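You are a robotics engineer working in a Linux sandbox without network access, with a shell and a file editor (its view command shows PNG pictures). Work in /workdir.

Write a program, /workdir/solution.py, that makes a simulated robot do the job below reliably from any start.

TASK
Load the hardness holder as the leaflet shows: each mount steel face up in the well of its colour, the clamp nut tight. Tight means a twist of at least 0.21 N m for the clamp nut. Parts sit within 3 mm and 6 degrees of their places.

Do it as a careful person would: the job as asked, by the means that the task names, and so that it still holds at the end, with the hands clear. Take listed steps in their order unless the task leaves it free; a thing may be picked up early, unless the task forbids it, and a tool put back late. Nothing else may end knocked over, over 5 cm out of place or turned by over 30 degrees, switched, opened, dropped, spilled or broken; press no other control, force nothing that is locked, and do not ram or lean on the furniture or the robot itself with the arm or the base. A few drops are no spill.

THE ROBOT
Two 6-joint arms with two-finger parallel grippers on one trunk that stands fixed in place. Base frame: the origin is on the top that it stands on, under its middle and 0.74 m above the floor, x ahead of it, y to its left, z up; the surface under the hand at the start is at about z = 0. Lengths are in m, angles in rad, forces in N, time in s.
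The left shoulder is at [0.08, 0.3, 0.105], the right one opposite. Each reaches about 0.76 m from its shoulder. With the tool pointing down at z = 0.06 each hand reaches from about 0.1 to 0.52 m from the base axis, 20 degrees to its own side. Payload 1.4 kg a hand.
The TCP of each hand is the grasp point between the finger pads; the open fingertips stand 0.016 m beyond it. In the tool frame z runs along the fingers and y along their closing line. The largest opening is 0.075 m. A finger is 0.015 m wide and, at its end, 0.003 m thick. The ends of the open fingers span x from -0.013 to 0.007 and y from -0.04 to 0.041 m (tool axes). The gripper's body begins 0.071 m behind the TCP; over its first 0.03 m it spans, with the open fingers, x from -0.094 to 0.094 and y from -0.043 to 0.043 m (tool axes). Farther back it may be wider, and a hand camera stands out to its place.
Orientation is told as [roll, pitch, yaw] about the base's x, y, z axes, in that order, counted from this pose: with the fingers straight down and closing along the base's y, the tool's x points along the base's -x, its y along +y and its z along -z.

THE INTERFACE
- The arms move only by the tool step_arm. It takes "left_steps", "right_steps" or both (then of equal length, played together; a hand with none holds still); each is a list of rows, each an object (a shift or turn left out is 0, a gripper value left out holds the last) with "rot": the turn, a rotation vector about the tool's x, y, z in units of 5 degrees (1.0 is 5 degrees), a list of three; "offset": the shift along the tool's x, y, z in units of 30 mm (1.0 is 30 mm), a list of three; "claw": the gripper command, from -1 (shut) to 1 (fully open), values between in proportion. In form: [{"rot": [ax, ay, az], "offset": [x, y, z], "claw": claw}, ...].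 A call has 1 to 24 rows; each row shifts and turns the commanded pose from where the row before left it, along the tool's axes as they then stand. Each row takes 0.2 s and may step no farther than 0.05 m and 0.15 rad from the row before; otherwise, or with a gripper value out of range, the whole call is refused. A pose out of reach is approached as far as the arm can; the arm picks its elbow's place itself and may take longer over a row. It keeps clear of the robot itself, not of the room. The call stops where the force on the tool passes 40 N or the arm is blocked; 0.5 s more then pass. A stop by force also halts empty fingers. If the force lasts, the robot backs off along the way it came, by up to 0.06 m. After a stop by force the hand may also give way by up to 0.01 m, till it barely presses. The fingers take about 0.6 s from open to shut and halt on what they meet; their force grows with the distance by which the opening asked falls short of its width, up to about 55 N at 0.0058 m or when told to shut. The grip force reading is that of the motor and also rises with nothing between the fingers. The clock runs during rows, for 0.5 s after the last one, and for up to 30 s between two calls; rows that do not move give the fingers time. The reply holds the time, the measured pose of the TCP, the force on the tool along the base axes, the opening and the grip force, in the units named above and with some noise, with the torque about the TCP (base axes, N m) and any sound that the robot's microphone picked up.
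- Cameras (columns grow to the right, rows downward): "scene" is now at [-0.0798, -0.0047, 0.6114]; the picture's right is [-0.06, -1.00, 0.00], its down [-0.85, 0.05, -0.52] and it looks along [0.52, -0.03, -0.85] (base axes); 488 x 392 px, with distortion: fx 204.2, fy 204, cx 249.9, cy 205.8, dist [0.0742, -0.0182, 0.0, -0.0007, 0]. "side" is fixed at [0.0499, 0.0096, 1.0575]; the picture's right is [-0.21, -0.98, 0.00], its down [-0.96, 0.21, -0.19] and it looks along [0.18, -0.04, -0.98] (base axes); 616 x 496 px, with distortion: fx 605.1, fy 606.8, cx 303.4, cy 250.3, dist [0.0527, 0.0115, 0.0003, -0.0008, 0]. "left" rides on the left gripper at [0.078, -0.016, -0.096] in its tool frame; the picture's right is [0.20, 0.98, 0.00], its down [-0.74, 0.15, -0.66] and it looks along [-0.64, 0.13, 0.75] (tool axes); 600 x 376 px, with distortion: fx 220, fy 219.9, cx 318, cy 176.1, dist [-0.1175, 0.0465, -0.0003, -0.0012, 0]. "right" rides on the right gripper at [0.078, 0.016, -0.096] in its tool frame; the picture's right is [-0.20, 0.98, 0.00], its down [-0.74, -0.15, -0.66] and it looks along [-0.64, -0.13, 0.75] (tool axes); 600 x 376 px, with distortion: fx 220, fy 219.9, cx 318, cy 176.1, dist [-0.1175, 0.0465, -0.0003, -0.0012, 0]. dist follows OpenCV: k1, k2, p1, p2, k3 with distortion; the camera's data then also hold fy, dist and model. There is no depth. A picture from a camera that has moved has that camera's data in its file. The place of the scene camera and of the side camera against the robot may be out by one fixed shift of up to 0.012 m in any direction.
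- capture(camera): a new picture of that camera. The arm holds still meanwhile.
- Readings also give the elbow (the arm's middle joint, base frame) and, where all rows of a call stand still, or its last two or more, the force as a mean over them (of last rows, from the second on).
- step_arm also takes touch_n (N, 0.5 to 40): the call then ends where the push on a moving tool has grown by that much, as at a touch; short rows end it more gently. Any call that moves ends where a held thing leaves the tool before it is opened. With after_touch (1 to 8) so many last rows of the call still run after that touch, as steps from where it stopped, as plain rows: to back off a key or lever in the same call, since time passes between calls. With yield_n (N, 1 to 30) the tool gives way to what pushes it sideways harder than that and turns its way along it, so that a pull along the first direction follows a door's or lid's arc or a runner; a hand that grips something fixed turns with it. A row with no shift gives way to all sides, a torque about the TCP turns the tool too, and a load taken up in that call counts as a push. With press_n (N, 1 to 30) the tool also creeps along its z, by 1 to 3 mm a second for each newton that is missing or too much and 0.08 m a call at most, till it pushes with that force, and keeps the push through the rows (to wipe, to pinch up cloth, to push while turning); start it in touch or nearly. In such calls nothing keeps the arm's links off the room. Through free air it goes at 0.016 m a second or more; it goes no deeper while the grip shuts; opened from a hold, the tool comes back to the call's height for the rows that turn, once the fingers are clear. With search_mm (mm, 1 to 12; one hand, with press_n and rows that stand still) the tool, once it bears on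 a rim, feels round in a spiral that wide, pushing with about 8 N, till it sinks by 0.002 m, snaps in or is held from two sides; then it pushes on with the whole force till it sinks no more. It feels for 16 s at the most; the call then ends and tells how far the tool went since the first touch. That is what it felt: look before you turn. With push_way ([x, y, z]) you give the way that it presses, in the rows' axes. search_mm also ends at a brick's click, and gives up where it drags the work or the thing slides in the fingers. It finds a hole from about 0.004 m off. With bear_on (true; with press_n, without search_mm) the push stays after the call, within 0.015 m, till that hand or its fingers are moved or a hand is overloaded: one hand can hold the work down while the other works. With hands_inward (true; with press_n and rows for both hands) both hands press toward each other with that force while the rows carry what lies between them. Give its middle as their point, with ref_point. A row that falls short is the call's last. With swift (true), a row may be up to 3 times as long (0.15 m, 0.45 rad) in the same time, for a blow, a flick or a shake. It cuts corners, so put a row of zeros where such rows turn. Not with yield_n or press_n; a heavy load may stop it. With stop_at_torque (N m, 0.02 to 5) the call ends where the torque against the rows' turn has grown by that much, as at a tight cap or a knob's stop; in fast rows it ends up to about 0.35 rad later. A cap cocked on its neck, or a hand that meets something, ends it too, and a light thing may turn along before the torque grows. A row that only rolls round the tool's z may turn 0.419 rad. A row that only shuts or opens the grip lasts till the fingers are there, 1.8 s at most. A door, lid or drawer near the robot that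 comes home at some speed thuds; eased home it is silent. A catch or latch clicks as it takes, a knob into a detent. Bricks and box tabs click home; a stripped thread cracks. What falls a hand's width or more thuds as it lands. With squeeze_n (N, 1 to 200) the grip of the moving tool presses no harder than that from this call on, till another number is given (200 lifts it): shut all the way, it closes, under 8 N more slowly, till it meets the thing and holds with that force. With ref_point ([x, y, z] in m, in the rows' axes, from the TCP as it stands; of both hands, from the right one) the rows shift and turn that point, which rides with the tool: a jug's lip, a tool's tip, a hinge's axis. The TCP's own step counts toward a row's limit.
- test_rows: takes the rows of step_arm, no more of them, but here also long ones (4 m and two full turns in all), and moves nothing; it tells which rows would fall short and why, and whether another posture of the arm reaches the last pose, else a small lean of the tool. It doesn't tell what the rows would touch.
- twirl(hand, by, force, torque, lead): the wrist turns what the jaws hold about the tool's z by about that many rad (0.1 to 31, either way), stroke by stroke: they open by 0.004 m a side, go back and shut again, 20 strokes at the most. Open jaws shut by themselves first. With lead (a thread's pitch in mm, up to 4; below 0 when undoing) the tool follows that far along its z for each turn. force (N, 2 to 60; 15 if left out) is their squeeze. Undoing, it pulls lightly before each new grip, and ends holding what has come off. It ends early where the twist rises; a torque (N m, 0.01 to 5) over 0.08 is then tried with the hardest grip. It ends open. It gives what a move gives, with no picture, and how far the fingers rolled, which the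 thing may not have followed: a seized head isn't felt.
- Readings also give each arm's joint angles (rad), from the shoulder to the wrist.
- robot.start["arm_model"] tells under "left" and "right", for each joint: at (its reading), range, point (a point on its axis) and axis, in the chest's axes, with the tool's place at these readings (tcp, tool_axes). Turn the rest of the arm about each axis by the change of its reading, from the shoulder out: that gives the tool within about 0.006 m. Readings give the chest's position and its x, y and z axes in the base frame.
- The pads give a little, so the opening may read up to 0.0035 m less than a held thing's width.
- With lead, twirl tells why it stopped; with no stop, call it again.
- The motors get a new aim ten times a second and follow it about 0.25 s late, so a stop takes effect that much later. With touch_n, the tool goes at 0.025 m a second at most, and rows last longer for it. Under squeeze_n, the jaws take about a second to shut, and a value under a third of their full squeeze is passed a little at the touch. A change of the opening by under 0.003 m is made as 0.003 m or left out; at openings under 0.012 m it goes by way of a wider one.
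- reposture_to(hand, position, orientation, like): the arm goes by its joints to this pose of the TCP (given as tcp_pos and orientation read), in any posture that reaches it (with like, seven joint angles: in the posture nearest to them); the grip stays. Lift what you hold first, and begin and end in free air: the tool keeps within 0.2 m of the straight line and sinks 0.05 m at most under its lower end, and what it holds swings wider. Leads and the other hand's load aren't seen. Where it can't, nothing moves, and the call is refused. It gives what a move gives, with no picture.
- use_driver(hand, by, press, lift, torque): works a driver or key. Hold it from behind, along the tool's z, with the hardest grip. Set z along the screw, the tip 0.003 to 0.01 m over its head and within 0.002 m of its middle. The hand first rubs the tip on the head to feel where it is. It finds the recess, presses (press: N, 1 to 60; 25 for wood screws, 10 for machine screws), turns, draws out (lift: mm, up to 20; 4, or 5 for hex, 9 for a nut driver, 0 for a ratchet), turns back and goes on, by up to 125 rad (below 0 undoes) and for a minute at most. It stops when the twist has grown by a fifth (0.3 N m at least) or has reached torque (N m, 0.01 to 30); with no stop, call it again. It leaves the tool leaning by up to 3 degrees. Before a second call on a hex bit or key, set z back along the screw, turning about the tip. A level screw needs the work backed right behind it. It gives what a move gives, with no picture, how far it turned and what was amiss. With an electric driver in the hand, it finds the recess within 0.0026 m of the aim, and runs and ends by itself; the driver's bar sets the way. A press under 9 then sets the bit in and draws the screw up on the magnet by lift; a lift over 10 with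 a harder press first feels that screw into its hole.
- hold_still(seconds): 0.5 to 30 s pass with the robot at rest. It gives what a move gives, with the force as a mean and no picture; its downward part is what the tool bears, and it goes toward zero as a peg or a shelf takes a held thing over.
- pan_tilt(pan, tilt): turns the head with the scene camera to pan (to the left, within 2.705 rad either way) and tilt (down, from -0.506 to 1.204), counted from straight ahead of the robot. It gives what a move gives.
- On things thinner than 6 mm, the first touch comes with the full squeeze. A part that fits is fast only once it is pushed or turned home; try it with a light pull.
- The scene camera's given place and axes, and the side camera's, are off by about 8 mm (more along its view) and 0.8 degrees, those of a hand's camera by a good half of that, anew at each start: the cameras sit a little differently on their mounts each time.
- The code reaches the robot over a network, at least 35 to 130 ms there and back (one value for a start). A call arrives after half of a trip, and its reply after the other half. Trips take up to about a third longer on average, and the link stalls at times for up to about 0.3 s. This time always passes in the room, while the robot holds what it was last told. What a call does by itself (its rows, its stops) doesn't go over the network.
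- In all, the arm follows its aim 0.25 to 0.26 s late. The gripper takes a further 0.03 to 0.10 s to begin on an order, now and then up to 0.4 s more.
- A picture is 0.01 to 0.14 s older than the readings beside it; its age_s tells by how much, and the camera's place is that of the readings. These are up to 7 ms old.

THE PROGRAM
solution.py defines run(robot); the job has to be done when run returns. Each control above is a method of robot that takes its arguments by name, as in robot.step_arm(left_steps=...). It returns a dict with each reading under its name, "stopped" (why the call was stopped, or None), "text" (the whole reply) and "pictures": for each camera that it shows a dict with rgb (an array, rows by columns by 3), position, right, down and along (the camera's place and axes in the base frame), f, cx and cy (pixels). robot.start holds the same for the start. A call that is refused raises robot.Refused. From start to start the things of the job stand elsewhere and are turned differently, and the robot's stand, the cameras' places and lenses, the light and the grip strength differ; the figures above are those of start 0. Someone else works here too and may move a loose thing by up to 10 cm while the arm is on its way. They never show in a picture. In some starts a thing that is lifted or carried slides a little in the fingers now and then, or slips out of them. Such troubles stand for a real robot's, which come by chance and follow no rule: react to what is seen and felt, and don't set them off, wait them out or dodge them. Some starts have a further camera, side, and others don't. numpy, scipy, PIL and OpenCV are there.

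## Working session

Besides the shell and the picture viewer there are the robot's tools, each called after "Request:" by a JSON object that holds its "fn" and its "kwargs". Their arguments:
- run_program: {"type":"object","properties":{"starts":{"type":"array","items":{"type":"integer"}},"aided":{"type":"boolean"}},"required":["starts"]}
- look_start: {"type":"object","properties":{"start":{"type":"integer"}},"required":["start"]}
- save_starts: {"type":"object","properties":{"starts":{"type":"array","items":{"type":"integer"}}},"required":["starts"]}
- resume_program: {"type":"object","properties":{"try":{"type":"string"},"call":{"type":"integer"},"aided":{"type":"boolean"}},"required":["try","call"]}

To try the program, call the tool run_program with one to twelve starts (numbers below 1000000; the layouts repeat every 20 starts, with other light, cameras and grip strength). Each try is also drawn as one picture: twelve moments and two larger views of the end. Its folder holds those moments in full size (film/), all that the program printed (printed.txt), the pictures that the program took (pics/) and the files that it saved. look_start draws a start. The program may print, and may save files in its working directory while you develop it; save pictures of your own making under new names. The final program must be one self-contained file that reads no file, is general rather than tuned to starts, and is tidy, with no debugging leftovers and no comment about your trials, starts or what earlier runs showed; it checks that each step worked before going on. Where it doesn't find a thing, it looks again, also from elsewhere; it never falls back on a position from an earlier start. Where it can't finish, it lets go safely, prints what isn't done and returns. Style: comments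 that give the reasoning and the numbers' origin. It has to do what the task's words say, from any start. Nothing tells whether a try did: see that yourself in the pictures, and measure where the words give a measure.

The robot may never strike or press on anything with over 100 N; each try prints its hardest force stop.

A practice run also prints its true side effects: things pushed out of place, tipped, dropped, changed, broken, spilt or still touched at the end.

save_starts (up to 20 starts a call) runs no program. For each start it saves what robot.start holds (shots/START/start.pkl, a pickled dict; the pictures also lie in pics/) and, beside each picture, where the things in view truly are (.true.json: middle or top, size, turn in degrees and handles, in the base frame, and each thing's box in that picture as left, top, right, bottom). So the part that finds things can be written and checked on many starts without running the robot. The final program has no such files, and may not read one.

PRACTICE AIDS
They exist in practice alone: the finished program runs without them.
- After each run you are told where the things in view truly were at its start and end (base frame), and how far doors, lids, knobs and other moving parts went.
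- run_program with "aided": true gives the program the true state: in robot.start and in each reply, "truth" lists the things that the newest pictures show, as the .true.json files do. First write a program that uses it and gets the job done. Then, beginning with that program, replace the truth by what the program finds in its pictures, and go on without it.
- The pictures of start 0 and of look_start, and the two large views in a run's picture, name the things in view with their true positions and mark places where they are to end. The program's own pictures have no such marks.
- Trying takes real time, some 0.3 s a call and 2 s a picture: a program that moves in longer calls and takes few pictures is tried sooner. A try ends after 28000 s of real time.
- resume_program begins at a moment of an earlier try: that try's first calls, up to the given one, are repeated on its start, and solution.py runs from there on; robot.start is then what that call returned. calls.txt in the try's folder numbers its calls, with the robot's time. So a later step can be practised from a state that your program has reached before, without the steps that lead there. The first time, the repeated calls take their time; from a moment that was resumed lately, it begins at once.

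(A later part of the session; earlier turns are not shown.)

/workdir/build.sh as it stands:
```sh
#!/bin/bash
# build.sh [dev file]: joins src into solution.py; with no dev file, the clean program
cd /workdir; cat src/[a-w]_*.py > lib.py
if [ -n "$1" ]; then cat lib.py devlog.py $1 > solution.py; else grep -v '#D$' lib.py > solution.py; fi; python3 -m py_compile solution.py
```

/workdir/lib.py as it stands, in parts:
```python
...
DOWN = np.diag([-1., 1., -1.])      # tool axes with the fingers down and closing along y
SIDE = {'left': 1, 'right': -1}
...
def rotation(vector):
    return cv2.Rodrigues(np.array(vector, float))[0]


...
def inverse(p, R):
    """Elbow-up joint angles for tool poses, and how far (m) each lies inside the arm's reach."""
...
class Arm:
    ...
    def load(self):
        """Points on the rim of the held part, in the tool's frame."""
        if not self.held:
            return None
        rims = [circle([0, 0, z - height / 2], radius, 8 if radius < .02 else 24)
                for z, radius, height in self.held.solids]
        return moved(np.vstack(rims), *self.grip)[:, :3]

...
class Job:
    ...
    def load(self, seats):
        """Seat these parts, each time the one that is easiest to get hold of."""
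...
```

View /workdir/v/a.png

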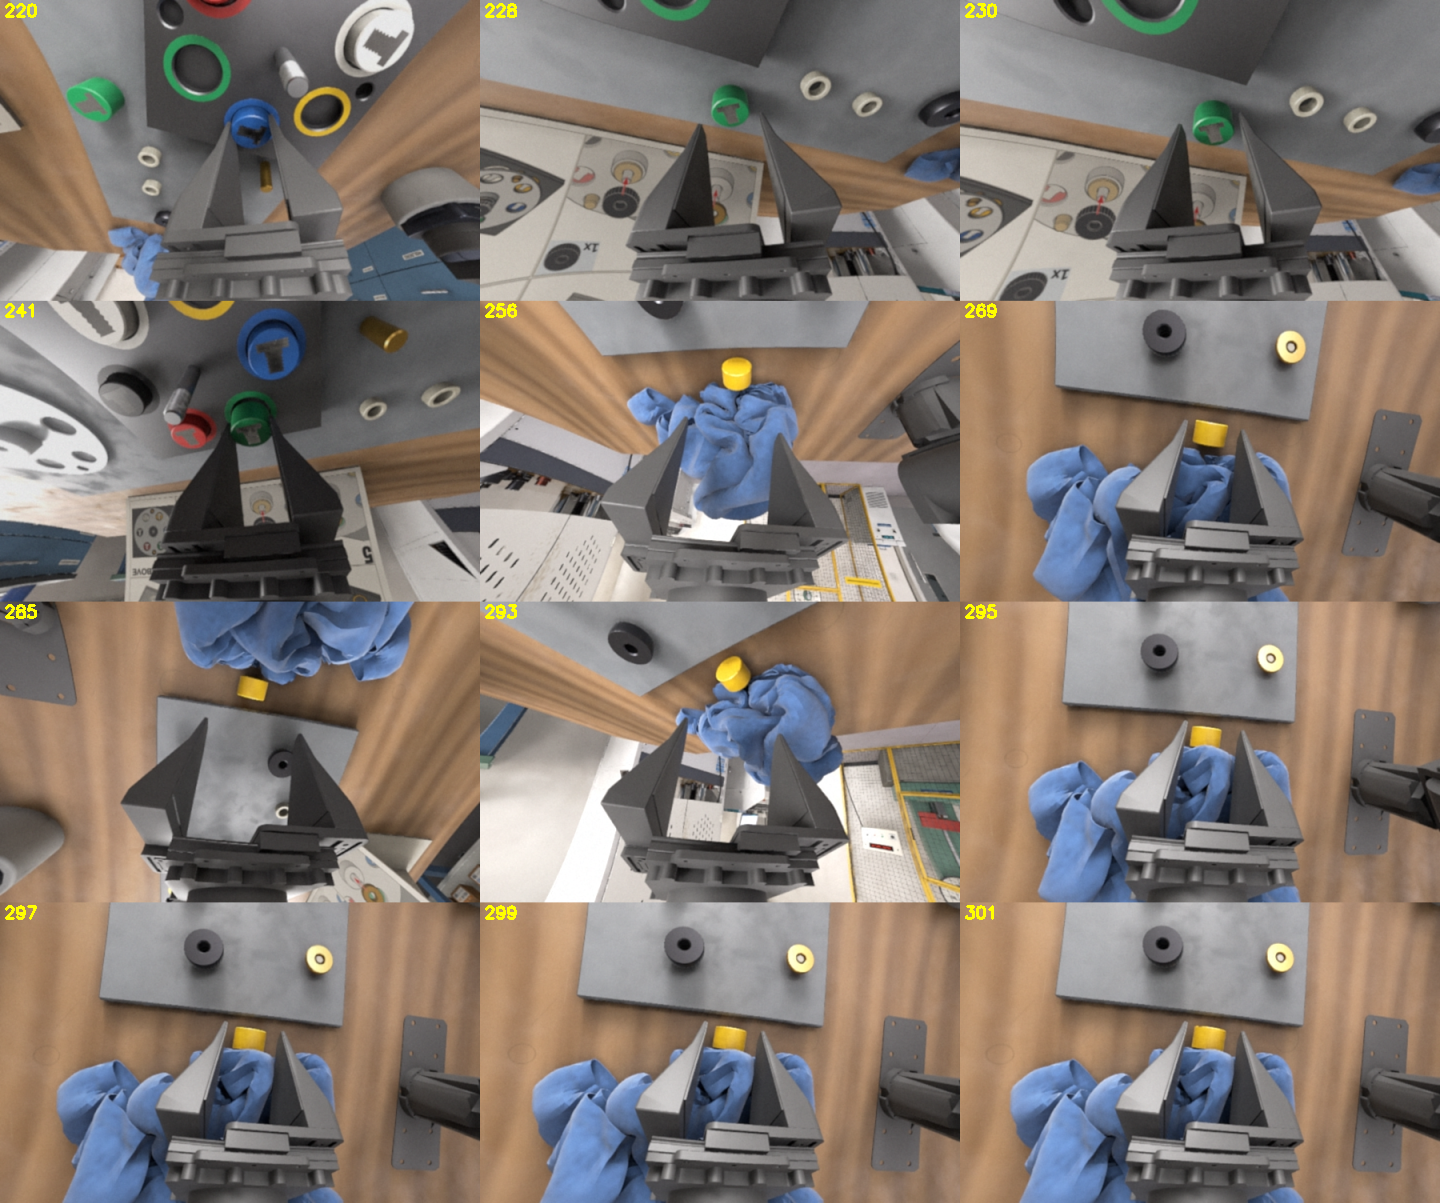

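```bash
cd /workdir; grep -n "STATE\|nut\|twists" runs/019_start70/out.txt | tail -64 | cut -c1-190 | awk 'NR<=44 || NR>58'
```

```text
1:8 search ['blue mount', 'yellow mount', 'white mount', 'black mount', 'red mount', 'first guide pin', 'second guide pin', 'window cover', 'washer', 'clamp nut']
2:10 search ['yellow mount', 'white mount', 'black mount', 'red mount', 'second guide pin', 'washer', 'clamp nut']
248:427   nut 0.79 [ 0.3 -0.  83.3]
249:427 STATE clamp (0.3 -0.0 83.3 T0 y45) q1.0  true(0 0 83 T0 y135) fix 0.82/238 left 38.2 [-0.8  0.7 97.3]
250:434   nut 0.78 [ 0.  -0.3 82.8]
251:434 STATE clamp (0.0 -0.3 82.8 T0 y45) q1.0  true(0 0 83 T0 y97) fix 0.87/299 left 36.1 [ 0.1 -1.  98.7]
252:440   nut 0.75 [ 0.1 -0.2 82.6]
253:440 STATE clamp (0.1 -0.2 82.6 T0 y45) q1.0  true(0 0 83 T0 y43) fix 0.86/297 left 35.1 [-3.  -1.3 96.4]
254:446   nut 0.73 [ 0.1 -0.3 82.3]
255:446 STATE clamp (0.1 -0.3 82.3 T0 y45) q1.0  true(0 0 82 T0 y-1) fix 0.86/279 left 33.8 [-1.2 -2.7 96.1]
256:452   nut 0.74 [ 0.1 -0.2 82.2]
257:452 STATE clamp (0.1 -0.2 82.2 T0 y45) q1.0  true(0 0 82 T0 y-46) fix 0.85/296 left 33.5 [-1.5 -1.6 95.6]
258:474   nut 0.81 [ 0.1 -0.3 82. ]
259:474 STATE clamp (0.1 -0.3 82.0 T0 y45) q1.0  true(0 0 82 T0 y-94) fix 0.85/291 left 32.7 [-0.8 -0.8 94.5]
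260:496   nut 0.76 [ 0.  -0.5 81.9]
261:496 STATE clamp (0.0 -0.5 81.9 T0 y45) q1.0  true(0 0 82 T0 y-138) fix 0.86/293 left 32.2 [-2.  -2.5 94.6]
262:518   nut 0.77 [-0.  -0.5 81.9]
263:518 STATE clamp (-0.0 -0.5 81.9 T0 y45) q1.0  true(0 0 82 T0 y177) fix 0.85/292 left 32.3 [-2.1 -1.7 94.5]
264:540   nut 0.79 [ 0.1 -0.4 81.5]
265:540 STATE clamp (0.1 -0.4 81.5 T0 y45) q1.0  true(0 0 81 T0 y132) fix 0.87/292 left 30.6 [-2.3 -2.2 95.2]
266:546   nut 0.76 [ 0.2 -0.5 81.6]
267:546 STATE clamp (0.2 -0.5 81.6 T0 y45) q1.0  true(0 0 81 T0 y89) fix 0.87/291 left 30.8 [-2.2 -2.7 93.4]
268:568   nut 0.77 [ 0.1 -0.3 81.1]
269:568 STATE clamp (0.1 -0.3 81.1 T0 y45) q1.0  true(0 0 81 T0 y41) fix 0.87/290 left 28.8 [-3.  -1.3 94.4]
270:574   nut 0.77 [ 0.1 -0.5 81.1]
271:574 STATE clamp (0.1 -0.5 81.1 T0 y45) q1.0  true(0 0 81 T0 y-2) fix 0.85/292 left 28.8 [-1.9 -0.4 94.8]
272:598   nut 0.77 [ 0.  -0.3 80.6]
273:598 STATE clamp (0.0 -0.3 80.6 T0 y45) q1.0  true(0 1 81 T0 y-55) fix 0.86/291 left 26.9 [-1.7 -2.7 93.6]
274:604   nut 0.78 [ 0.1 -0.4 80.5]
275:604 STATE clamp (0.1 -0.4 80.5 T0 y45) q1.0  true(0 1 80 T0 y-115) fix 0.86/291 left 26.5 [-0.9 -1.2 93.9]
276:628   nut 0.76 [ 0.2 -0.2 80.1]
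277:628 STATE clamp (0.2 -0.2 80.1 T0 y45) q1.0  true(0 1 80 T0 y178) fix 0.86/288 left 24.7 [-0.6 -1.6 90.5]
278:634   nut 0.80 [ 0.1 -0.3 79.9]
279:634 STATE clamp (0.1 -0.3 79.9 T0 y45) q1.0  true(0 1 80 T0 y127) fix 0.86/291 left 24.0 [-1.9 -0.9 93.2]
280:658   nut 0.77 [ 0.1 -0.4 79.8]
281:658 STATE clamp (0.1 -0.4 79.8 T0 y45) q1.0  true(0 1 80 T0 y66) fix 0.87/292 left 23.3 [-1.1 -1.9 93.5]
282:682   nut 0.80 [ 0.1 -0.3 79.5]
283:682 STATE clamp (0.1 -0.3 79.5 T0 y45) q1.0  true(0 1 79 T0 y0) fix 0.87/290 left 22.1 [-1.2 -1.9 92.4]
284:688   nut 0.78 [ 0.2 -0.1 79.1]
285:688 STATE clamp (0.2 -0.1 79.1 T0 y45) q1.0  true(0 1 79 T0 y-53) fix 0.86/289 left 20.6 [-2.  -0.2 92.8]
286:694   nut 0.77 [ 0.2 -0.4 79. ]
287:694 STATE clamp (0.2 -0.4 79.0 T0 y45) q1.0  true(0 1 79 T0 y-113) fix 0.87/290 left 20.1 [-1.6 -2.3 92.5]
288:720   nut 0.77 [ 0.1 -0.2 78.7]
289:720 STATE clamp (0.1 -0.2 78.7 T0 y45) q1.0  true(0 1 79 T0 y174) fix 0.86/271 left 18.9 [-2.1 -2.3 90.9]
304:768   nut 0.80 [ 0.3 -0.1 76.3]
305:768 STATE clamp (0.3 -0.1 76.3 T0 y45) q1.0  true(0 1 76 T0 y-22) fix 0.86/281 left 8.7 [-1.3  0.1 87.6]
306:796   nut 0.78 [ 0.4 -0.1 76. ]
307:796 STATE clamp (0.4 -0.1 76.0 T0 y45) q1.0  true(0 1 76 T0 y-100) fix 0.87/279 left 7.4 [-2.4  0.2 88.6]
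308:Stopped: the clamp nut does not go down.
309:Not done: the clamp nut is not tight.
```

```bash
cd /workdir; grep "plan\|SEATED\|INTERR\|GAVE\|STUCK" runs/019_start72/out.txt | cut -c1-150 | awk '{k=$2" "$3" "$4" "$5; if ($2=="INTERRUPTED"||$2=="STUCK") {c[k]++; if (c[k]<=3) print} else print}' | head -60; grep "INTERR" runs/019_start72/out.txt | cut -d' ' -f2- | sort | uniq -c
```

```text
34 plan black (129.5 82.9 20.0 T0 y-11) q3.4 seen true(130 83 20 T0 y-12) left cost 0.2 yaw 285 pitch -8 FINAL [ -0. -54.  32.] T0
76   STUCK
95 SEATED black (-0.4 -54.0 31.9 T0 y-0) q1.0 seen true(0 -54 32 T0 y-1)
95 plan green (20.4 201.0 20.0 T0 y-108) q3.5 seen true(21 201 20 T0 y-108) left cost 0.0 yaw 297 pitch 0 FINAL [46.8 27.  32. ] T0
120 SEATED green (46.7 26.4 31.9 T0 y-0) q1.0 seen true(47 27 32 T0 y-1)
122 plan red (-70.0 -181.4 20.0 T0 y77) q4.9 seen true(-70 -180 20 T0 y77) right cost 0.1 yaw 77 pitch 0 FINAL [ 46.8 -27.   32. ] T0
137 INTERRUPTED a part has slipped out of the fingers
238 plan red (48.4 -26.2 40.0 T0 y-7) q2.2 seen true(46 -27 32 T0 y-7) right cost 0.0 yaw 135 pitch 0 FINAL [ 46.8 -27.   32. ] T0
279 SEATED red (46.8 -27.7 31.9 T0 y-1) q1.0 seen true(47 -27 32 T0 y-2)
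279 plan blue (-34.2 -281.6 20.0 T0 y-97) q3.9 seen true(-34 -281 20 T0 y-98) right cost 0.6 yaw 60 pitch 8 FINAL [ 0. 54. 32.] T0
306 SEATED blue (0.4 53.5 31.9 T0 y0) q1.0 seen true(0 54 32 T0 y0)
306 plan yellow (34.1 340.1 16.1 T35 y-122) q3.4 seen true(34 339 16 T32 y-118) left cost 5.5 yaw 87 pitch -8 relay [ -55.  -140.    24.4] T19
333 plan yellow (120.1 249.0 19.8 T0 y-164) q4.8 seen true(119 248 20 T0 y-165) left cost 0.0 yaw 75 pitch 0 FINAL [-46.8  27.   32. ] T0
398 INTERRUPTED the part does not go in
449   STUCK
449 INTERRUPTED the part does not go in
494   STUCK
500 INTERRUPTED the part does not go in
556 SEATED yellow (-46.5 26.6 32.0 T0 y0) q1.0 seen true(-46 27 32 T0 y1)
556 plan white (-68.1 325.3 20.0 T0 y33) q4.4 seen true(-68 324 20 T0 y33) left cost 4.7 yaw 315 pitch 24 relay [-20.  160.   23.7] T16
585 plan white (-12.8 134.1 20.1 T0 y-72) q5.1 seen true(-13 133 20 T0 y-71) left cost 0.0 yaw 300 pitch 0 FINAL [-46.8 -27.   32. ] T0
642 SEATED white (-46.7 -27.5 32.0 T0 y-0) q1.0 seen true(-46 -27 32 T0 y0)
644 SEATED green (46.6 26.2 31.9 T0 y-0) q1.0 seen true(47 27 32 T0 y-1)
644 SEATED blue (0.1 53.4 31.9 T0 y1) q1.0 seen true(0 54 32 T0 y0)
644 SEATED yellow (-46.6 26.4 31.9 T0 y1) q1.0 seen true(-46 27 32 T0 y1)
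644 SEATED white (-46.6 -27.5 32.0 T0 y-0) q1.0 seen true(-46 -27 32 T0 y0)
644 SEATED black (-0.2 -54.2 32.0 T0 y-0) q1.0 seen true(0 -54 32 T0 y-1)
644 SEATED red (46.8 -27.5 32.0 T0 y-1) q1.0 seen true(47 -27 32 T0 y-2)
644 plan second (61.1 282.7 26.9 T0 y0) q5.1  true(61 281 27 T0 y121) left cost 0.0 yaw 30 pitch 0 FINAL [-66.   0.  39.] T0
693 SEATED second (-66.3 -0.2 38.9 T0 y-0) q1.0  true(-66 0 39 T0 y123)
693 plan first (123.9 22.7 27.0 T0 y0) q4.1  true(124 23 27 T0 y-130) left cost 0.0 yaw 60 pitch 0 FINAL [66.  0. 39.] T0
1841 GAVE UP the first guide pin would not go to its place
1851 plan first (23.3 159.0 27.0 T0 y-30) q3.4 inferred true(24 159 27 T0 y-161) left cost 0.0 yaw 60 pitch 0 FINAL [66.  0. 39.] T0
2955 GAVE UP the first guide pin would not go to its place
2965 plan first (56.1 131.2 27.0 T0 y-134) q2.9 inferred true(57 131 27 T0 y102) left cost 0.0 yaw 285 pitch 0 FINAL [66.  0. 39.] T0
3284 plan first (64.4 -0.4 28.0 T28 y0) q3.3 inferred true(75 -1 47 T0 y21) left cost 2.9 yaw 319 pitch 0 FINAL [66.  0. 39.] T0
3286 INTERRUPTED the part is not where it was
3288 plan first (74.8 -0.7 47.0 T0 y-0) q4.0 inferred true(75 -1 47 T0 y21) right cost 0.1 yaw -56 pitch 0 FINAL [66.  0. 39.] T0
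3321 SEATED first (66.0 -0.0 39.0 T0 y-0) q1.0 inferred true(66 0 39 T0 y22)
3321 plan window (75.0 -205.6 20.0 T0 y-0) q4.2  true(75 -205 20 T0 y0) right cost 0.0 yaw 315 pitch 0 FINAL [ 0.  0. 52.] T0
3350 SEATED window (0.5 -0.2 52.1 T0 y0) q1.0  true(1 0 52 T0 y0)
3350 plan washer (-50.1 265.1 20.0 T0 y0) q4.5  true(-50 265 20 T0 y0) left cost 1.2 yaw 30 pitch 16 FINAL [ 0.  0. 64.] T0
4503 GAVE UP the washer would not go to its place
4514 plan washer (134.6 61.0 12.0 T0 y-134) q4.3 inferred true(135 60 12 T0 y-149) left cost 1.4 yaw 270 pitch 0 FINAL [ 0.  0. 64.] T0
4532 INTERRUPTED the fingers did not close on the part
4534 plan washer (134.3 61.1 12.0 T0 y-134) q4.2 inferred true(135 60 12 T0 y-149) left cost 1.6 yaw 60 pitch -8 FINAL [ 0.  0. 64.] T0
4553 INTERRUPTED the fingers did not close on the part
4726 GAVE UP the washer was not found
4749 plan washer (130.9 61.7 12.0 T0 y0) q4.8 inferred true(131 62 12 T0 y-150) left cost 1.4 yaw 285 pitch 0 FINAL [ 0.  0. 64.] T0
4807 SEATED washer (0.1 0.4 64.0 T0 y-90) q1.0 inferred true(1 1 64 T0 y112)
4807 plan clamp (-99.7 146.4 12.8 T36 y-160) q3.5  true(-99 146 13 T37 y127) right cost 1.0 yaw -12 pitch -16 FINAL [ 0.  0. 83.] T0
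4843 SEATED clamp (-0.2 0.1 83.0 T0 y150) q1.0  true(0 0 83 T0 y78)
4952 SEATED clamp (-0.2 0.2 74.0 T0 y150) q1.0  true(0 0 74 T0 y57)
      1 INTERRUPTED a part has slipped out of the fingers
      2 INTERRUPTED the fingers did not close on the part
     76 INTERRUPTED the part does not go in
      1 INTERRUPTED the part is not where it was
```

```bash
cd /workdir; awk '$1>=693 && $1<=790' runs/019_start72/out.txt | cut -c1-210 | head -34; echo; awk '$1>=333 && $1<=400' runs/019_start72/out.txt | grep "lined\|put" | cut -c1-200;  echo; awk '$1>=3350 && $1<=3420' runs/019_start72/out.txt | cut -c1-210 | head -20
```

```text
693   check 0.79 32 [-0.3 -0.2 -0.1]
693 SEATED second (-66.3 -0.2 38.9 T0 y-0) q1.0  true(-66 0 39 T0 y123)
693 plan first (123.9 22.7 27.0 T0 y0) q4.1  true(124 23 27 T0 y-130) left cost 0.0 yaw 60 pitch 0 FINAL [66.  0. 39.] T0
695   pick first (123.7 22.7 26.9 T0 y0) q1.0  true(124 23 27 T0 y-130) fix 0.87/226 err [ -5.   -6.3 -42.2]
697   pick first (123.8 22.6 26.9 T0 y0) q1.0  true(124 23 27 T0 y-130) fix 0.86/209 err [ -0.   -6.  -22.9]
699   pick first (123.8 22.6 26.8 T0 y0) q1.0  true(124 23 27 T0 y-130) fix 0.86/210 err [  0.1  -6.6 -22.8]
701   pick first (123.8 22.8 26.8 T0 y0) q1.0  true(124 23 27 T0 y-130) fix 0.86/210 err [  0.3  -5.3 -21.2]
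703   pick first (123.7 22.6 26.7 T0 y0) q1.0  true(124 23 27 T0 y-130) fix 0.88/174 err [ 0.2 -5.9 -2.5]
705   pick first (123.8 22.7 26.7 T0 y0) q1.0  true(124 23 27 T0 y-130) fix 0.87/175 err [ 2.4 -6.7 -3.1]
707   pick first (123.8 22.8 26.7 T0 y0) q1.0  true(124 23 27 T0 y-130) fix 0.88/170 err [ 2.1 -7.2 -2.5]
709   shut 10.6
710   feel first (130.4 20.0 26.7 T0 y0) q1.0  true(130 19 27 T1 y-131) fix 0.88/172 sup 0.94 grip [-2.5 -0.1 23.8] [ 0.4 -0.9] gap 10.6 F [ 2.2 -2.6  1.5]
712   feel first (136.3 15.8 62.7 T1 y-0) q1.0  true(136 15 63 T1 y-131) fix 0.87/226 sup 0.85 grip [-2.6 -0.1 23.7] [ 0.4 -0.9] gap 10.6 F [-1.7 -0.2 -2.5]
712 put first (136.3 15.8 62.7 T1 y-0) q1.0  true(136 15 63 T1 y-131) left cost 0.0 yaw 0 pitch 0 FINAL [66.  0. 39.] T0
714   feel first (67.4 -3.4 64.5 T0 y-16) q1.0  true(67 -4 65 T1 y-146) fix 0.90/274 sup 0.65 grip [-2.5 -0.2 23.6] [ 0.4 -0.9] gap 10.6 F [0.2 0.6 1.2]
717   feel first (71.2 -3.5 57.8 T1 y-15) q1.0  true(71 -4 57 T2 y-145) fix 0.91/269 sup 0.71 grip [-2.5 -0.1 23.5] [ 0.4 -0.9] gap 10.6 F [ 1.3 -2.6  0.3]
719   feel first (69.5 -1.5 49.6 T1 y-15) q1.0  true(69 -2 49 T1 y-145) fix 0.89/255 sup 0.82 grip [-2.5 -0.2 23.4] [ 0.4 -0.9] gap 10.6 F [ 2.4 -1.9 -0.2]
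719   lined up 4.0 yaw 0.2
723   feel first (70.2 -4.9 58.6 T1 y-15) q1.0  true(70 -5 58 T2 y-146) fix 0.90/266 sup 0.72 grip [-2.4 -0.2 23.4] [ 0.4 -0.9] gap 10.6 F [ 1.9 -2.7 -0.2]
725   feel first (70.9 -3.5 48.9 T0 y-15) q1.0  true(71 -4 48 T1 y-145) fix 0.90/255 sup 0.84 grip [-2.5 -0.1 23.2] [ 0.4 -0.9] gap 10.6 F [ 0.3 -0.1  1.3]
725   lined up 6.1 yaw 0.3
729   feel first (69.2 -4.7 53.7 T1 y-15) q1.0  true(69 -5 53 T1 y-146) fix 0.90/259 sup 0.82 grip [-2.4 -0.2 23.1] [ 0.4 -0.9] gap 10.6 F [ 2.8 -2.1  0.2]
731   feel first (70.3 -3.3 50.6 T1 y-15) q1.0  true(70 -3 50 T1 y-145) fix 0.90/256 sup 0.83 grip [-2.4 -0.2 23. ] [ 0.4 -0.9] gap 10.6 F [ 1.9 -2.1  0.7]
731   lined up 5.6 yaw 0.5
735   feel first (66.5 -2.2 52.9 T0 y-15) q1.0  true(66 -2 52 T1 y-146) fix 0.90/258 sup 0.74 grip [-2.3 -0.2 22.9] [ 0.4 -0.9] gap 10.6 F [ 2.1 -1.9  0.2]
737   feel first (70.1 -1.4 50.6 T1 y-15) q1.0  true(70 -1 50 T1 y-145) fix 0.90/258 sup 0.78 grip [-2.3 -0.2 22.8] [ 0.4 -0.9] gap 10.6 F [ 2.4 -3.1  0.5]
737   lined up 4.5 yaw 0.3
741   feel first (66.6 -3.4 54.2 T0 y-15) q1.0  true(66 -3 53 T1 y-146) fix 0.91/258 sup 0.77 grip [-2.2 -0.2 22.7] [ 0.4 -0.9] gap 10.6 F [ 1.9 -1.7  0.3]
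743   feel first (69.0 1.7 48.3 T0 y-15) q1.0  true(69 2 47 T1 y-145) fix 0.89/259 sup 0.81 grip [-2.  -0.1 22.6] [ 0.4 -0.9] gap 10.6 F [ 2.1 -1.6 -0.7]
743   lined up 3.5 yaw 0.3
747   feel first (68.0 -2.4 54.7 T0 y-15) q1.0  true(68 -2 53 T1 y-146) fix 0.89/263 sup 0.76 grip [-2.  -0.3 22.5] [ 0.4 -0.9] gap 10.6 F [ 3.2 -1.6  0.7]
749   feel first (68.8 -1.6 50.2 T0 y-15) q1.0  true(69 -2 49 T1 y-145) fix 0.91/254 sup 0.80 grip [-2.1 -0.2 22.4] [ 0.4 -0.9] gap 10.6 F [ 1.6 -2.5  0.6]
749   lined up 3.3 yaw 0.2
753   feel first (66.2 -3.1 54.6 T1 y-15) q1.0  true(66 -3 53 T1 y-146) fix 0.91/259 sup 0.79 grip [-2.  -0.2 22.3] [ 0.4 -0.9] gap 10.6 F [ 2.  -1.8  0.3]

348 put yellow (124.4 248.0 50.3 T0 y-164) q1.0 seen true(125 247 51 T0 y-162) left cost 0.0 yaw 0 pitch 0 FINAL [-46.8  27.   32. ] T0
356   lined up 8.0 yaw 1.3
362   lined up 2.7 yaw -0.4
368   lined up 3.1 yaw 0.3
374   lined up 3.5 yaw -0.3
380   lined up 3.1 yaw -0.3
386   lined up 2.9 yaw 0.5
392   lined up 3.7 yaw 0.3
398   lined up 3.3 yaw -0.0
398 put yellow (-43.5 26.5 41.4 T0 y-0) q1.0 seen true(-43 27 43 T1 y1) left cost 0.0 yaw 0 pitch 0 FINAL [-46.8  27.   32. ] T0

3350   check 0.88 116 [ 0.5 -0.2  0.1]
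3350 SEATED window (0.5 -0.2 52.1 T0 y0) q1.0  true(1 0 52 T0 y0)
3350 plan washer (-50.1 265.1 20.0 T0 y0) q4.5  true(-50 265 20 T0 y0) left cost 1.2 yaw 30 pitch 16 FINAL [ 0.  0. 64.] T0
3354   pick washer (-50.5 266.2 20.1 T0 y0) q1.0  true(-50 265 20 T0 y0) fix 0.82/89 err [  4.  -11.6 -31. ]
3356   pick washer (-50.6 265.6 20.1 T0 y0) q1.0  true(-50 265 20 T0 y0) fix 0.85/80 err [ -1.1  -7.1 -17.3]
3358   pick washer (-50.4 266.2 20.1 T0 y0) q1.0  true(-50 265 20 T0 y0) fix 0.83/80 err [ -1.4  -6.  -16.9]
3360   pick washer (-50.3 265.0 20.2 T0 y0) q1.0  true(-50 265 20 T0 y0) fix 0.84/78 err [ -2.1  -3.3 -16.8]
3362   pick washer (-50.4 265.7 20.2 T0 y0) q1.0  true(-50 265 20 T0 y0) fix 0.83/59 err [-5.1 -4.1  1.9]
3364   pick washer (-50.5 265.2 20.2 T0 y0) q1.0  true(-50 265 20 T0 y0) fix 0.87/63 err [-4.2 -4.3  0.2]
3366   pick washer (-50.4 266.2 20.3 T0 y0) q1.0  true(-50 265 20 T0 y0) fix 0.85/62 err [-3.7 -3.8  0.7]
3368   shut 28.1
3369   feel washer (-50.1 264.6 20.5 T0 y-0) q1.0  true(-50 264 20 T0 y-3) fix 0.85/61 sup 0.75 grip [ 3.4  0.3 12. ] [15.6 -0. ] gap 28.1 F [ 1.9  0.  -0.3]
3371   feel washer (-42.7 264.7 49.7 T1 y0) q1.0  true(-42 264 49 T1 y-3) fix 0.89/83 sup 0.76 grip [ 3.6  0.4 11.7] [15.6 -0. ] gap 28.1 F [ 1.1 -1.  -1.2]
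3371 put washer (-42.7 264.7 49.7 T1 y0) q1.0  true(-42 264 49 T1 y-3) left cost 1.8 yaw 0 pitch 0 FINAL [ 0.  0. 64.] T0
3374   feel washer (7.9 9.8 92.9 T1 y14) q1.0  true(8 9 92 T1 y11) fix 0.83/249 sup 0.75 grip [ 3.3  0.6 11.5] [15.6 -0. ] gap 28.1 F [-0.5 -0.1  1.4]
3377   feel washer (10.4 5.4 86.7 T1 y16) q1.0  true(11 5 86 T1 y13) fix 0.83/241 sup 0.71 grip [ 3.3  0.6 11.5] [15.6 -0. ] gap 28.1 F [ 2.4 -1.5  0.6]
3379   feel washer (9.8 2.1 83.1 T1 y16) q1.0  true(11 2 82 T1 y13) fix 0.84/239 sup 0.77 grip [ 3.3  0.6 11.5] [15.6 -0. ] gap 28.1 F [ 3.  -0.4  1.1]
3379   lined up 10.1 yaw 1.3
3383   feel washer (2.2 -1.6 90.4 T1 y15) q1.0  true(3 -2 89 T1 y12) fix 0.87/248 sup 0.77 grip [ 3.3  0.6 11.4] [15.6 -0. ] gap 28.1 F [ 2.4 -1.5  1.6]
3385   feel washer (3.8 -2.0 81.9 T0 y15) q1.0  true(5 -3 81 T0 y12) fix 0.85/242 sup 0.77 grip [ 3.2  0.6 11.5] [15.6 -0. ] gap 28.1 F [ 0.1 -0.5  2.2]
```

```bash
cd /workdir; cat vs.py; cat res.py; cat replay.py | head -20
```

```text
"""views of a logged job run, with masks, worlds and truth"""
import pickle,numpy as np,cv2
from replay import *
import lib as S
np.set_printoptions(precision=1,suppress=True,linewidth=200)
NAMES=dict(mount='polished mount',pin='guide pin',cover='window cover',washer='clamp washer',nut='clamp nut')
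class Run:
    def __init__(s,run):
        s.L=loadlog(run);s.V=pickle.load(open(f'/workdir/runs/{run}/views.pkl','rb'));s.caps={e[1]:e for e in s.L if e[0]=='capture'}
        h=[t['centre'] for e in s.L for t in (e[-1].get('truth') or []) if t['name']=='holder base'];s.H=np.array(h[0])*[1,1,0] if h else None
    def view(s,n):
        v=s.V[n];e=s.caps[n];pic=dict(e[3]['pictures'][v['hand']],rgb=rgb(e));w=S.View(pic);w.rgb=pic['rgb']
        a=S.Arm.__new__(S.Arm);a.side=S.SIDE[v['hand']];a.gap=v['gap'];a.camera_place,a.camera_axes=v['cam'];a.mask_gripper(w)
        w.p,w.R,w.trusted,w.n,w.tool=v['p'],v['R'],v['trusted'],n,v['tool'];w.world=S.World();w.held=None
        for p in w.world.parts:
            p.p,p.R,p.seated=v['parts'][p.name]
            if p.name==v['held']: w.held=p
        return w
    def true(s,n,part,p=None):
        T=s.caps[n][3].get('truth') or [];c=[(np.array(t['centre'])-s.H,t) for t in T if t['name']==NAMES[part.kind]]
        return min(c,key=lambda c:np.linalg.norm(c[0]-(part.p if p is None else p))) if c else (None,None)
def draw(v,pts,c,size=80,k=5):
    u=np.round(v.project(c));im=cv2.resize(cv2.getRectSubPix(v.rgb,(size+1,size+1),tuple(map(float,u))),None,fx=k,fy=k,interpolation=cv2.INTER_CUBIC)
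    for x,ok in zip(v.project(pts),v.shows(pts)): cv2.circle(im,tuple(np.round((x-u+size/2+.5)*k-.5).astype(int).tolist()),1,(255,0,255) if ok else (0,255,255),-1)
    return im
"""res.py RUN N [extra dev file]: build solution.py that resumes from the state saved at call N"""
import sys,pickle,base64,zlib,os,numpy as np
run,N=sys.argv[1],int(sys.argv[2])
if os.path.exists(f'runs/{run}/state_{N}.pkl'):
    st=pickle.load(open(f'runs/{run}/state_{N}.pkl','rb'));L=pickle.load(open(f'runs/{run}/log.pkl','rb'))
    H=[np.array(t['centre'])*[1,1,0] for t in L[0][1]['truth'] if t['name']=='holder base'][0]
else:
    H,S=pickle.load(open(f'runs/{run}/states.pkl','rb'));st=pickle.loads(S[N])
st.update(n=N,H=H)
open('dev_res.py','w').write("STATE = '%s'\n"%base64.b64encode(zlib.compress(pickle.dumps(st))).decode()+(open(sys.argv[3]).read() if len(sys.argv)>3 else ''))
os.system('./build.sh dev_res.py')
import pickle,glob,cv2,numpy as np
def loadlog(run):
    L=pickle.load(open(f'/workdir/runs/{run}/log.pkl','rb'));F=[f for f in sorted(glob.glob(f'/workdir/runs/{run}/pics/*.png'),key=lambda f:int(f.split('/')[-1].split('_')[0])) if '/000_' not in f]
    caps=[e for e in L if e[0]=='capture'];F=F[len(F)-len(caps):]
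    for e,f in zip(caps,F): e[3]['file']=f
    return L
def rgb(e): return np.ascontiguousarray(cv2.imread(e[3]['file'])[...,::-1])
```

```bash
cd /workdir; cat > t26.py <<'EOF'
# aim - reading per joint, from a log: t26.py RUN hand from to
import sys,pickle
from lib import *
np.set_printoptions(precision=0,suppress=True,linewidth=200)
def trace(run,hand):
    L=pickle.load(open(f'runs/{run}/log.pkl','rb'));sh=np.array([.06,.3*SIDE[hand],.105])
    def rd(r): return np.array(r[hand+'_tcp_pos'])-sh,Rotation.from_euler('xyz',r[hand+'_orientation']).as_matrix()@DOWN
    p,R=rd(L[0][1]);out=[]
    for name,n,k,r in L[1:]:
        if name=='step_arm' and hand+'_steps' in k:
            for row in k[hand+'_steps']:
                p=p+R@np.array(row.get('offset',[0,0,0]))*.03;R=R@rotation(np.radians(5)*np.array(row.get('rot',[0,0,0.])))
            out.append((n,inverse(p,R)[0],inverse(*rd(r))[0],r))
        elif name=='reposture_to' and k['hand']==hand:
            p,R=np.array(k['position'])-sh,Rotation.from_euler('xyz',k['orientation']).as_matrix()@DOWN
    return out
if __name__=='__main__':
    a=sys.argv;T=trace(a[1],a[2]);prev=None
    for n,aim,q,r in T:
        if prev is not None and int(a[3])<=n<=int(a[4]): print(n,'q',q*1e3,'dq',(q-prev[1])*1e3,'daim',(aim-prev[0])*1e3,'lag',(aim-q)*1e3,r['stopped'] or '')
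        prev=aim,q
EOF
python3 t26.py 019_start72 left 693 745
```

```text
694 q [-634.  496. -238. -278.  -24. 1693.] dq [ 448.  342. -426.   85.   23.  106.] daim [ 459.  371. -347.   21.   24.   94.] lag [-20. -13.  65. -21.   3.  24.] 
696 q [-650.  495. -161. -365.  -25. 1678.] dq [-16.  -2.  77. -88.  -1. -15.] daim [-25. -32.  76. -89.  -0. -40.] lag [-30. -44.  64. -22.   3.  -1.] 
698 q [-650.  494. -159. -370.  -24. 1681.] dq [-1. -0.  2. -5.  0.  3.] daim [ 0. -3.  1. -1. -0. 32.] lag [-29. -46.  64. -18.   3.  29.] 
700 q [-651.  494. -153. -370.  -25. 1687.] dq [-0. -1.  6.  1. -1.  5.] daim [-0. -0.  2. -0.  0.  0.] lag [-29. -46.  60. -19.   4.  24.] 
702 q [-651.  518. -109. -428.  -24. 1678.] dq [ -1.  24.  44. -59.   1.  -9.] daim [  0.  57.  54. -64.  -0. -32.] lag [-28. -12.  70. -24.   3.   0.] 
704 q [-651.  514. -108. -433.  -39. 1680.] dq [  1.  -4.   1.  -5. -15.   2.] daim [  0. -47.   1.  -5. -36.  33.] lag [-29. -56.  69. -24. -18.  31.] 
706 q [-651.  514. -107. -436.  -32. 1682.] dq [-1.  0.  1. -3.  7.  3.] daim [-0. -0.  1. -2. 36.  0.] lag [-28. -56.  69. -23.  11.  28.] 
708 q [-653.  512. -105. -434.  -27. 1684.] dq [-1. -3.  1.  2.  5.  2.] daim [0. 0. 0. 0. 0. 0.] lag [-27. -54.  67. -25.   6.  26.] 
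709 q [-653.  512. -105. -434.  -27. 1684.] dq [0. 0. 0. 0. 0. 0.] daim [0. 0. 0. 0. 0. 0.] lag [-27. -54.  67. -25.   6.  26.] 
711 q [-645.  511. -250. -303.  -30. 1678.] dq [   7.   -0. -145.  132.   -3.   -7.] daim [  19.   -4. -183.  178.  -31.  -28.] lag [-15. -57.  29.  21. -22.   5.] 
713 q [-795.  409. -103. -339.  -29. 1555.] dq [-150. -102.  148.  -36.    1. -123.] daim [-154.  -57.  180.  -82.   23.  -96.] lag [-19. -12.  61. -25.  -1.  31.] 
715 q [-798.  406.  -84. -365.  -32. 1564.] dq [ -3.  -3.  18. -26.  -4.   9.] daim [-10. -40.  17. -21. -25.   9.] lag [-27. -49.  59. -20. -21.  31.] 
716 q [-788.  407.  -74. -377.  -26. 1571.] dq [ 10.   1.  11. -12.   6.   6.] daim [ 19.   4.  17. -16.  30.   4.] lag [-18. -46.  65. -24.   2.  28.] 
718 q [-791.  406.  -41. -404.  -26. 1565.] dq [ -3.  -1.  33. -27.  -0.  -6.] daim [-12.   0.  15. -20.  -0. -30.] lag [-26. -45.  48. -17.   3.   4.] 
720 q [-799.  406. -121. -328.  -39. 1555.] dq [ -8.  -0. -80.  76. -13. -11.] daim [ -14.  -10. -104.  117.  -41.  -13.] lag [-33. -55.  24.  24. -26.   2.] 
721 q [-799.  407.  -85. -360.  -36. 1557.] dq [ -1.   1.  36. -32.   3.   2.] daim [  0.   6.  71. -76.  32.  35.] lag [-32. -50.  59. -20.   3.  34.] 
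722 q [-791.  405.  -73. -379.  -30. 1569.] dq [  9.  -2.  12. -19.   5.  12.] daim [ 24.   4.  17. -19.   4.   7.] lag [-17. -45.  64. -20.   2.  29.] 
724 q [-789.  425.  -61. -394.  -28. 1569.] dq [  2.  20.  12. -16.   2.   0.] daim [ -0.  48.  18. -20.   4.   0.] lag [-19. -17.  70. -25.   3.  29.] 
726 q [-797.  413. -109. -339.  -43. 1549.] dq [ -8. -12. -48.  55. -15. -20.] daim [ -25.  -58. -102.  111.  -42.  -44.] lag [-35. -63.  15.  32. -24.   5.] 
727 q [-795.  414.  -85. -363.  -39. 1554.] dq [  2.   1.  24. -24.   4.   4.] daim [  6.   6.  69. -77.  33.  35.] lag [-30. -58.  60. -21.   5.  36.] 
728 q [-797.  414.  -66. -388.  -30. 1563.] dq [ -2.  -1.  20. -25.   8.   9.] daim [  0.   4.  17. -18.   6.   7.] lag [-28. -53.  57. -15.   2.  34.] 
730 q [-788.  413.  -53. -397.  -31. 1573.] dq [ 10.  -0.  13. -10.  -1.  10.] daim [ 22.   5.  17. -16.  -0.   4.] lag [-17. -48.  62. -21.   3.  28.] 
732 q [-795.  410. -103. -331.  -40. 1555.] dq [ -7.  -4. -50.  67.  -9. -18.] daim [ -28.  -14. -100.  114.  -37.  -44.] lag [-37. -59.  12.  26. -25.   2.] 
733 q [-795.  410.  -70. -371.  -35. 1558.] dq [ -0.   0.  33. -40.   5.   3.] daim [  6.   6.  67. -78.  33.  33.] lag [-30. -54.  46. -11.   3.  32.] 
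734 q [-795.  410.  -56. -381.  -35. 1564.] dq [ -0.  -0.  14. -10.   0.   6.] daim [  0.   4.  17. -14.   4.   5.] lag [-30. -49.  49. -15.   7.  31.] 
736 q [-784.  409.  -45. -401.  -30. 1565.] dq [ 11.  -1.  12. -20.   5.   1.] daim [ 22.   4.  16. -19.   5.   3.] lag [-20. -44.  54. -14.   7.  33.] 
738 q [-800.  410. -109. -331.  -39. 1553.] dq [-16.   2. -64.  69.  -8. -12.] daim [-27. -14. -99. 107. -43. -41.] lag [-32. -60.  19.  24. -27.   4.] 
739 q [-792.  409.  -71. -366.  -35. 1559.] dq [  8.  -2.  37. -35.   3.   6.] daim [ 20.   6.  67. -70.  37.  34.] lag [-19. -52.  48. -11.   7.  32.] 
740 q [-796.  409.  -58. -383.  -33. 1567.] dq [ -4.  -0.  13. -17.   2.   8.] daim [-10.   4.  16. -17.   4.   5.] lag [-26. -48.  52. -12.   9.  29.] 
742 q [-783.  410.  -38. -397.  -23. 1566.] dq [ 12.   1.  20. -14.  10.  -1.] daim [ 18.   0.  16. -19.   6.   0.] lag [-20. -49.  49. -17.   5.  30.] 
744 q [-794.  408. -101. -340.  -43. 1551.] dq [-11.  -1. -62.  57. -20. -14.] daim [ -27.  -10. -101.  103.  -48.  -38.] lag [-36. -58.  10.  30. -24.   6.] 
745 q [-794.  409.  -73. -364.  -31. 1563.] dq [ -0.   0.  28. -24.  11.  12.] daim [  6.   6.  67. -69.  38.  33.] lag [-30. -52.  49. -15.   3.  26.] 
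```

```bash
cd /workdir; python3 - <<'EOF'
from t26 import *
T=trace('019_start72','left')
for n,aim,q,r in T:
    if 290<=n<=352: print(n,'q',q*1e3,'lag',(aim-q)*1e3,r['stopped'] or '',r['text'][:0] if 0 else [l for l in r['text'].split('\n') if not any(l.startswith(k) for k in ('clock','left_','right_','chest','head'))][:3])
EOF
awk '$1>=306 && $1<=335' runs/019_start72/out.txt | cut -c1-210
```

```text
309 q [ 277. -219.  649. -512.  113. 1229.] lag [  1. -31.  33.  13.  27.  -4.]  ["left joints allow a turn about the tool's z of: [3.665, -0.698]"]
311 q [ 301. -187.  730. -600.   96. 1220.] lag [ 22. -27.  32.  15.  -8. -35.]  ["left joints allow a turn about the tool's z of: [3.491, -0.698]"]
313 q [ 316. -220.  743. -597.  108. 1215.] lag [ 21. -50.  30.  58.  26. -37.]  ["left joints allow a turn about the tool's z of: [3.665, -0.698]"]
315 q [ 315. -176.  786. -678.  113. 1213.] lag [ 25. -30.  38.   9.  21. -39.]  ["left joints allow a turn about the tool's z of: [3.491, -0.698]"]
317 q [ 319. -180.  769. -659.  106. 1210.] lag [ 21. -61.   3.  52.  -8. -40.]  ["left joints allow a turn about the tool's z of: [3.491, -0.698]"]
319 q [ 302. -186.  785. -658.  105. 1207.] lag [  4. -60.  38.  48.  -6. -37.]  ["left joints allow a turn about the tool's z of: [3.665, -0.698]"]
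321 q [ 302. -186.  785. -658.  102. 1202.] lag [  3. -60.  38.  49.  -4. -31.]  ["left joints allow a turn about the tool's z of: [3.665, -0.698]"]
322 q [ 302. -187.  785. -658.  102. 1202.] lag [  3. -60.  38.  48.  -4. -31.]  ["left joints allow a turn about the tool's z of: [3.665, -0.698]"]
324 q [ 307. -215.  689. -537.  104. 1202.] lag [ 17. -52.  -8.  56.  -5. -34.]  ["left joints allow a turn about the tool's z of: [3.491, -0.698]"]
326 q [-253.    9.  497. -724.  356.  967.] lag [-23. -17.  42.   3.  19.  -2.]  ["left joints allow a turn about the tool's z of: [3.142, -1.047]"]
328 q [-266.   36.  553. -794.  346.  991.] lag [-21. -19.  51.  -3. -14.  19.]  ["left joints allow a turn about the tool's z of: [3.316, -1.047]"]
330 q [-251.   46.  552. -798.  336.  981.] lag [  5.   0.  59. -28.  -4.  -5.]  ["left joints allow a turn about the tool's z of: [3.316, -1.047]"]
331 q [-255.   44.  551. -797.  337.  982.] lag [  8.   2.  60. -29.  -5.  -6.]  ["left joints allow a turn about the tool's z of: [3.316, -1.047]"]
332 q [-236.    8.  415. -635.  340.  981.] lag [-10. -50.   3.  50.  21.  18.]  ["left joints allow a turn about the tool's z of: [3.316, -1.047]"]
334 q [  -8.  148.  299. -446.  -21. 1322.] lag [  3. -13.  13.  38. -10.  10.]  ["left joints allow a turn about the tool's z of: [3.665, -0.698]"]
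336 q [ -33.  152.  369. -528.   -9. 1318.] lag [-14. -16.  53.  -6.  18. -17.]  ["left joints allow a turn about the tool's z of: [3.491, -0.698]"]
338 q [ -20.  188.  415. -597.  -16. 1326.] lag [  6. -17.  54.  -8. -14.   6.]  ["left joints allow a turn about the tool's z of: [3.665, -0.698]"]
340 q [ -30.  186.  415. -600.  -12. 1319.] lag [-14. -63.  54.  -5.  17. -18.]  ["left joints allow a turn about the tool's z of: [3.491, -0.698]"]
342 q [ -21.  186.  415. -593.  -20. 1318.] lag [  4. -62.  53.  38. -12. -17.]  ["left joints allow a turn about the tool's z of: [3.491, -0.698]"]
344 q [ -17.  182.  420. -591.  -22. 1314.] lag [ -0. -59.  48.  36. -10. -13.]  ["left joints allow a turn about the tool's z of: [3.491, -0.698]"]
345 q [ -17.  182.  420. -591.  -22. 1313.] lag [ -1. -58.  48.  36. -10. -12.]  ["left joints allow a turn about the tool's z of: [3.491, -0.698]"]
347 q [ -21.  158.  317. -473.  -19. 1314.] lag [-13. -54.  11.  40.  21.  14.]  ["left joints allow a turn about the tool's z of: [3.665, -0.698]"]
349 q [-1113.   210.   189.  -399.     5.  -601.] lag [-41.   1.  -5.  34.   1.  -9.]  ["left joints allow a turn about the tool's z of: [1.396, -2.793]"]
350 q [-1251.   228.   236.  -458.    20.  -878.] lag [-32.   4.  15.   0.  -3.  34.]  ["left joints allow a turn about the tool's z of: [1.047, -3.142]"]
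352 q [-1253.   228.   232.  -466.    17.  -871.] lag [-43.   2. -13.  -9. -31.  40.]  ["left joints allow a turn about the tool's z of: [1.222, -3.142]"]
306   check 0.78 30 [ 0.4 -0.5 -0.1]
306 SEATED blue (0.4 53.5 31.9 T0 y0) q1.0 seen true(0 54 32 T0 y0)
306 plan yellow (34.1 340.1 16.1 T35 y-122) q3.4 seen true(34 339 16 T32 y-118) left cost 5.5 yaw 87 pitch -8 relay [ -55.  -140.    24.4] T19
310   pick yellow (32.5 340.6 16.0 T33 y-120) q1.0 seen true(34 339 16 T32 y-118) fix 0.77/35 err [ -0.6 -10.7 -36.7]
312   pick yellow (32.4 340.7 16.0 T33 y-120) q1.0 seen true(34 339 16 T32 y-118) fix 0.80/35 err [  2.4  -5.7 -11.7]
314   pick yellow (32.1 340.7 15.9 T32 y-121) q1.0 seen true(34 339 16 T32 y-118) fix 0.80/34 err [ -1.2  -2.6 -13.6]
316   pick yellow (32.4 340.9 16.0 T32 y-121) q1.0 seen true(34 339 16 T32 y-118) fix 0.79/31 err [-0.  -3.3  4.6]
318   pick yellow (32.4 340.6 16.1 T32 y-121) q1.0 seen true(34 339 16 T32 y-118) fix 0.82/32 err [-1.9 -4.6  0.9]
320   pick yellow (33.6 340.9 16.2 T32 y-121) q1.0 seen true(34 339 16 T32 y-118) fix 0.68/33 err [ 2.9 -0.6  2.2]
322   shut 28.9
323   feel yellow (34.0 340.7 16.4 T32 y-121) q1.0 seen true(34 339 16 T32 y-118) fix 0.69/32 sup 0.92 grip [ 0.6 -0.  13.4] [-36.5   1. ] gap 28.9 F [ 1.3  0.9 -0.3]
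325   feel yellow (34.8 341.4 43.6 T32 y-121) q1.0 seen true(37 340 44 T32 y-118) fix 0.88/40 sup 0.90 grip [ 0.7 -0.  13.4] [-36.5   1. ] gap 28.9 F [ 0.7 -0.8 -1.6]
325 put yellow (34.8 341.4 43.6 T32 y-121) q1.0 seen true(37 340 44 T32 y-118) left cost 3.6 yaw 0 pitch 0 relay [120.  250.   23.7] T16
329   feel yellow (121.8 251.0 27.0 T16 y-163) q1.0 seen true(121 250 26 T16 y-164) fix 0.85/46 sup 0.75 grip [ 0.7 -0.1 13.4] [-36.5   1. ] gap 28.9 F [-0.2 -0.8  1.1]
333   set down yellow (120.1 249.0 19.8 T0 y-164) q4.8 seen true(119 248 20 T0 y-165)
333 plan yellow (120.1 249.0 19.8 T0 y-164) q4.8 seen true(119 248 20 T0 y-165) left cost 0.0 yaw 75 pitch 0 FINAL [-46.8  27.   32. ] T0
335   pick yellow (118.7 248.6 19.8 T0 y-164) q1.0 seen true(119 248 20 T0 y-165) fix 0.85/58 err [ -4.8  -4.9 -36.8]
```

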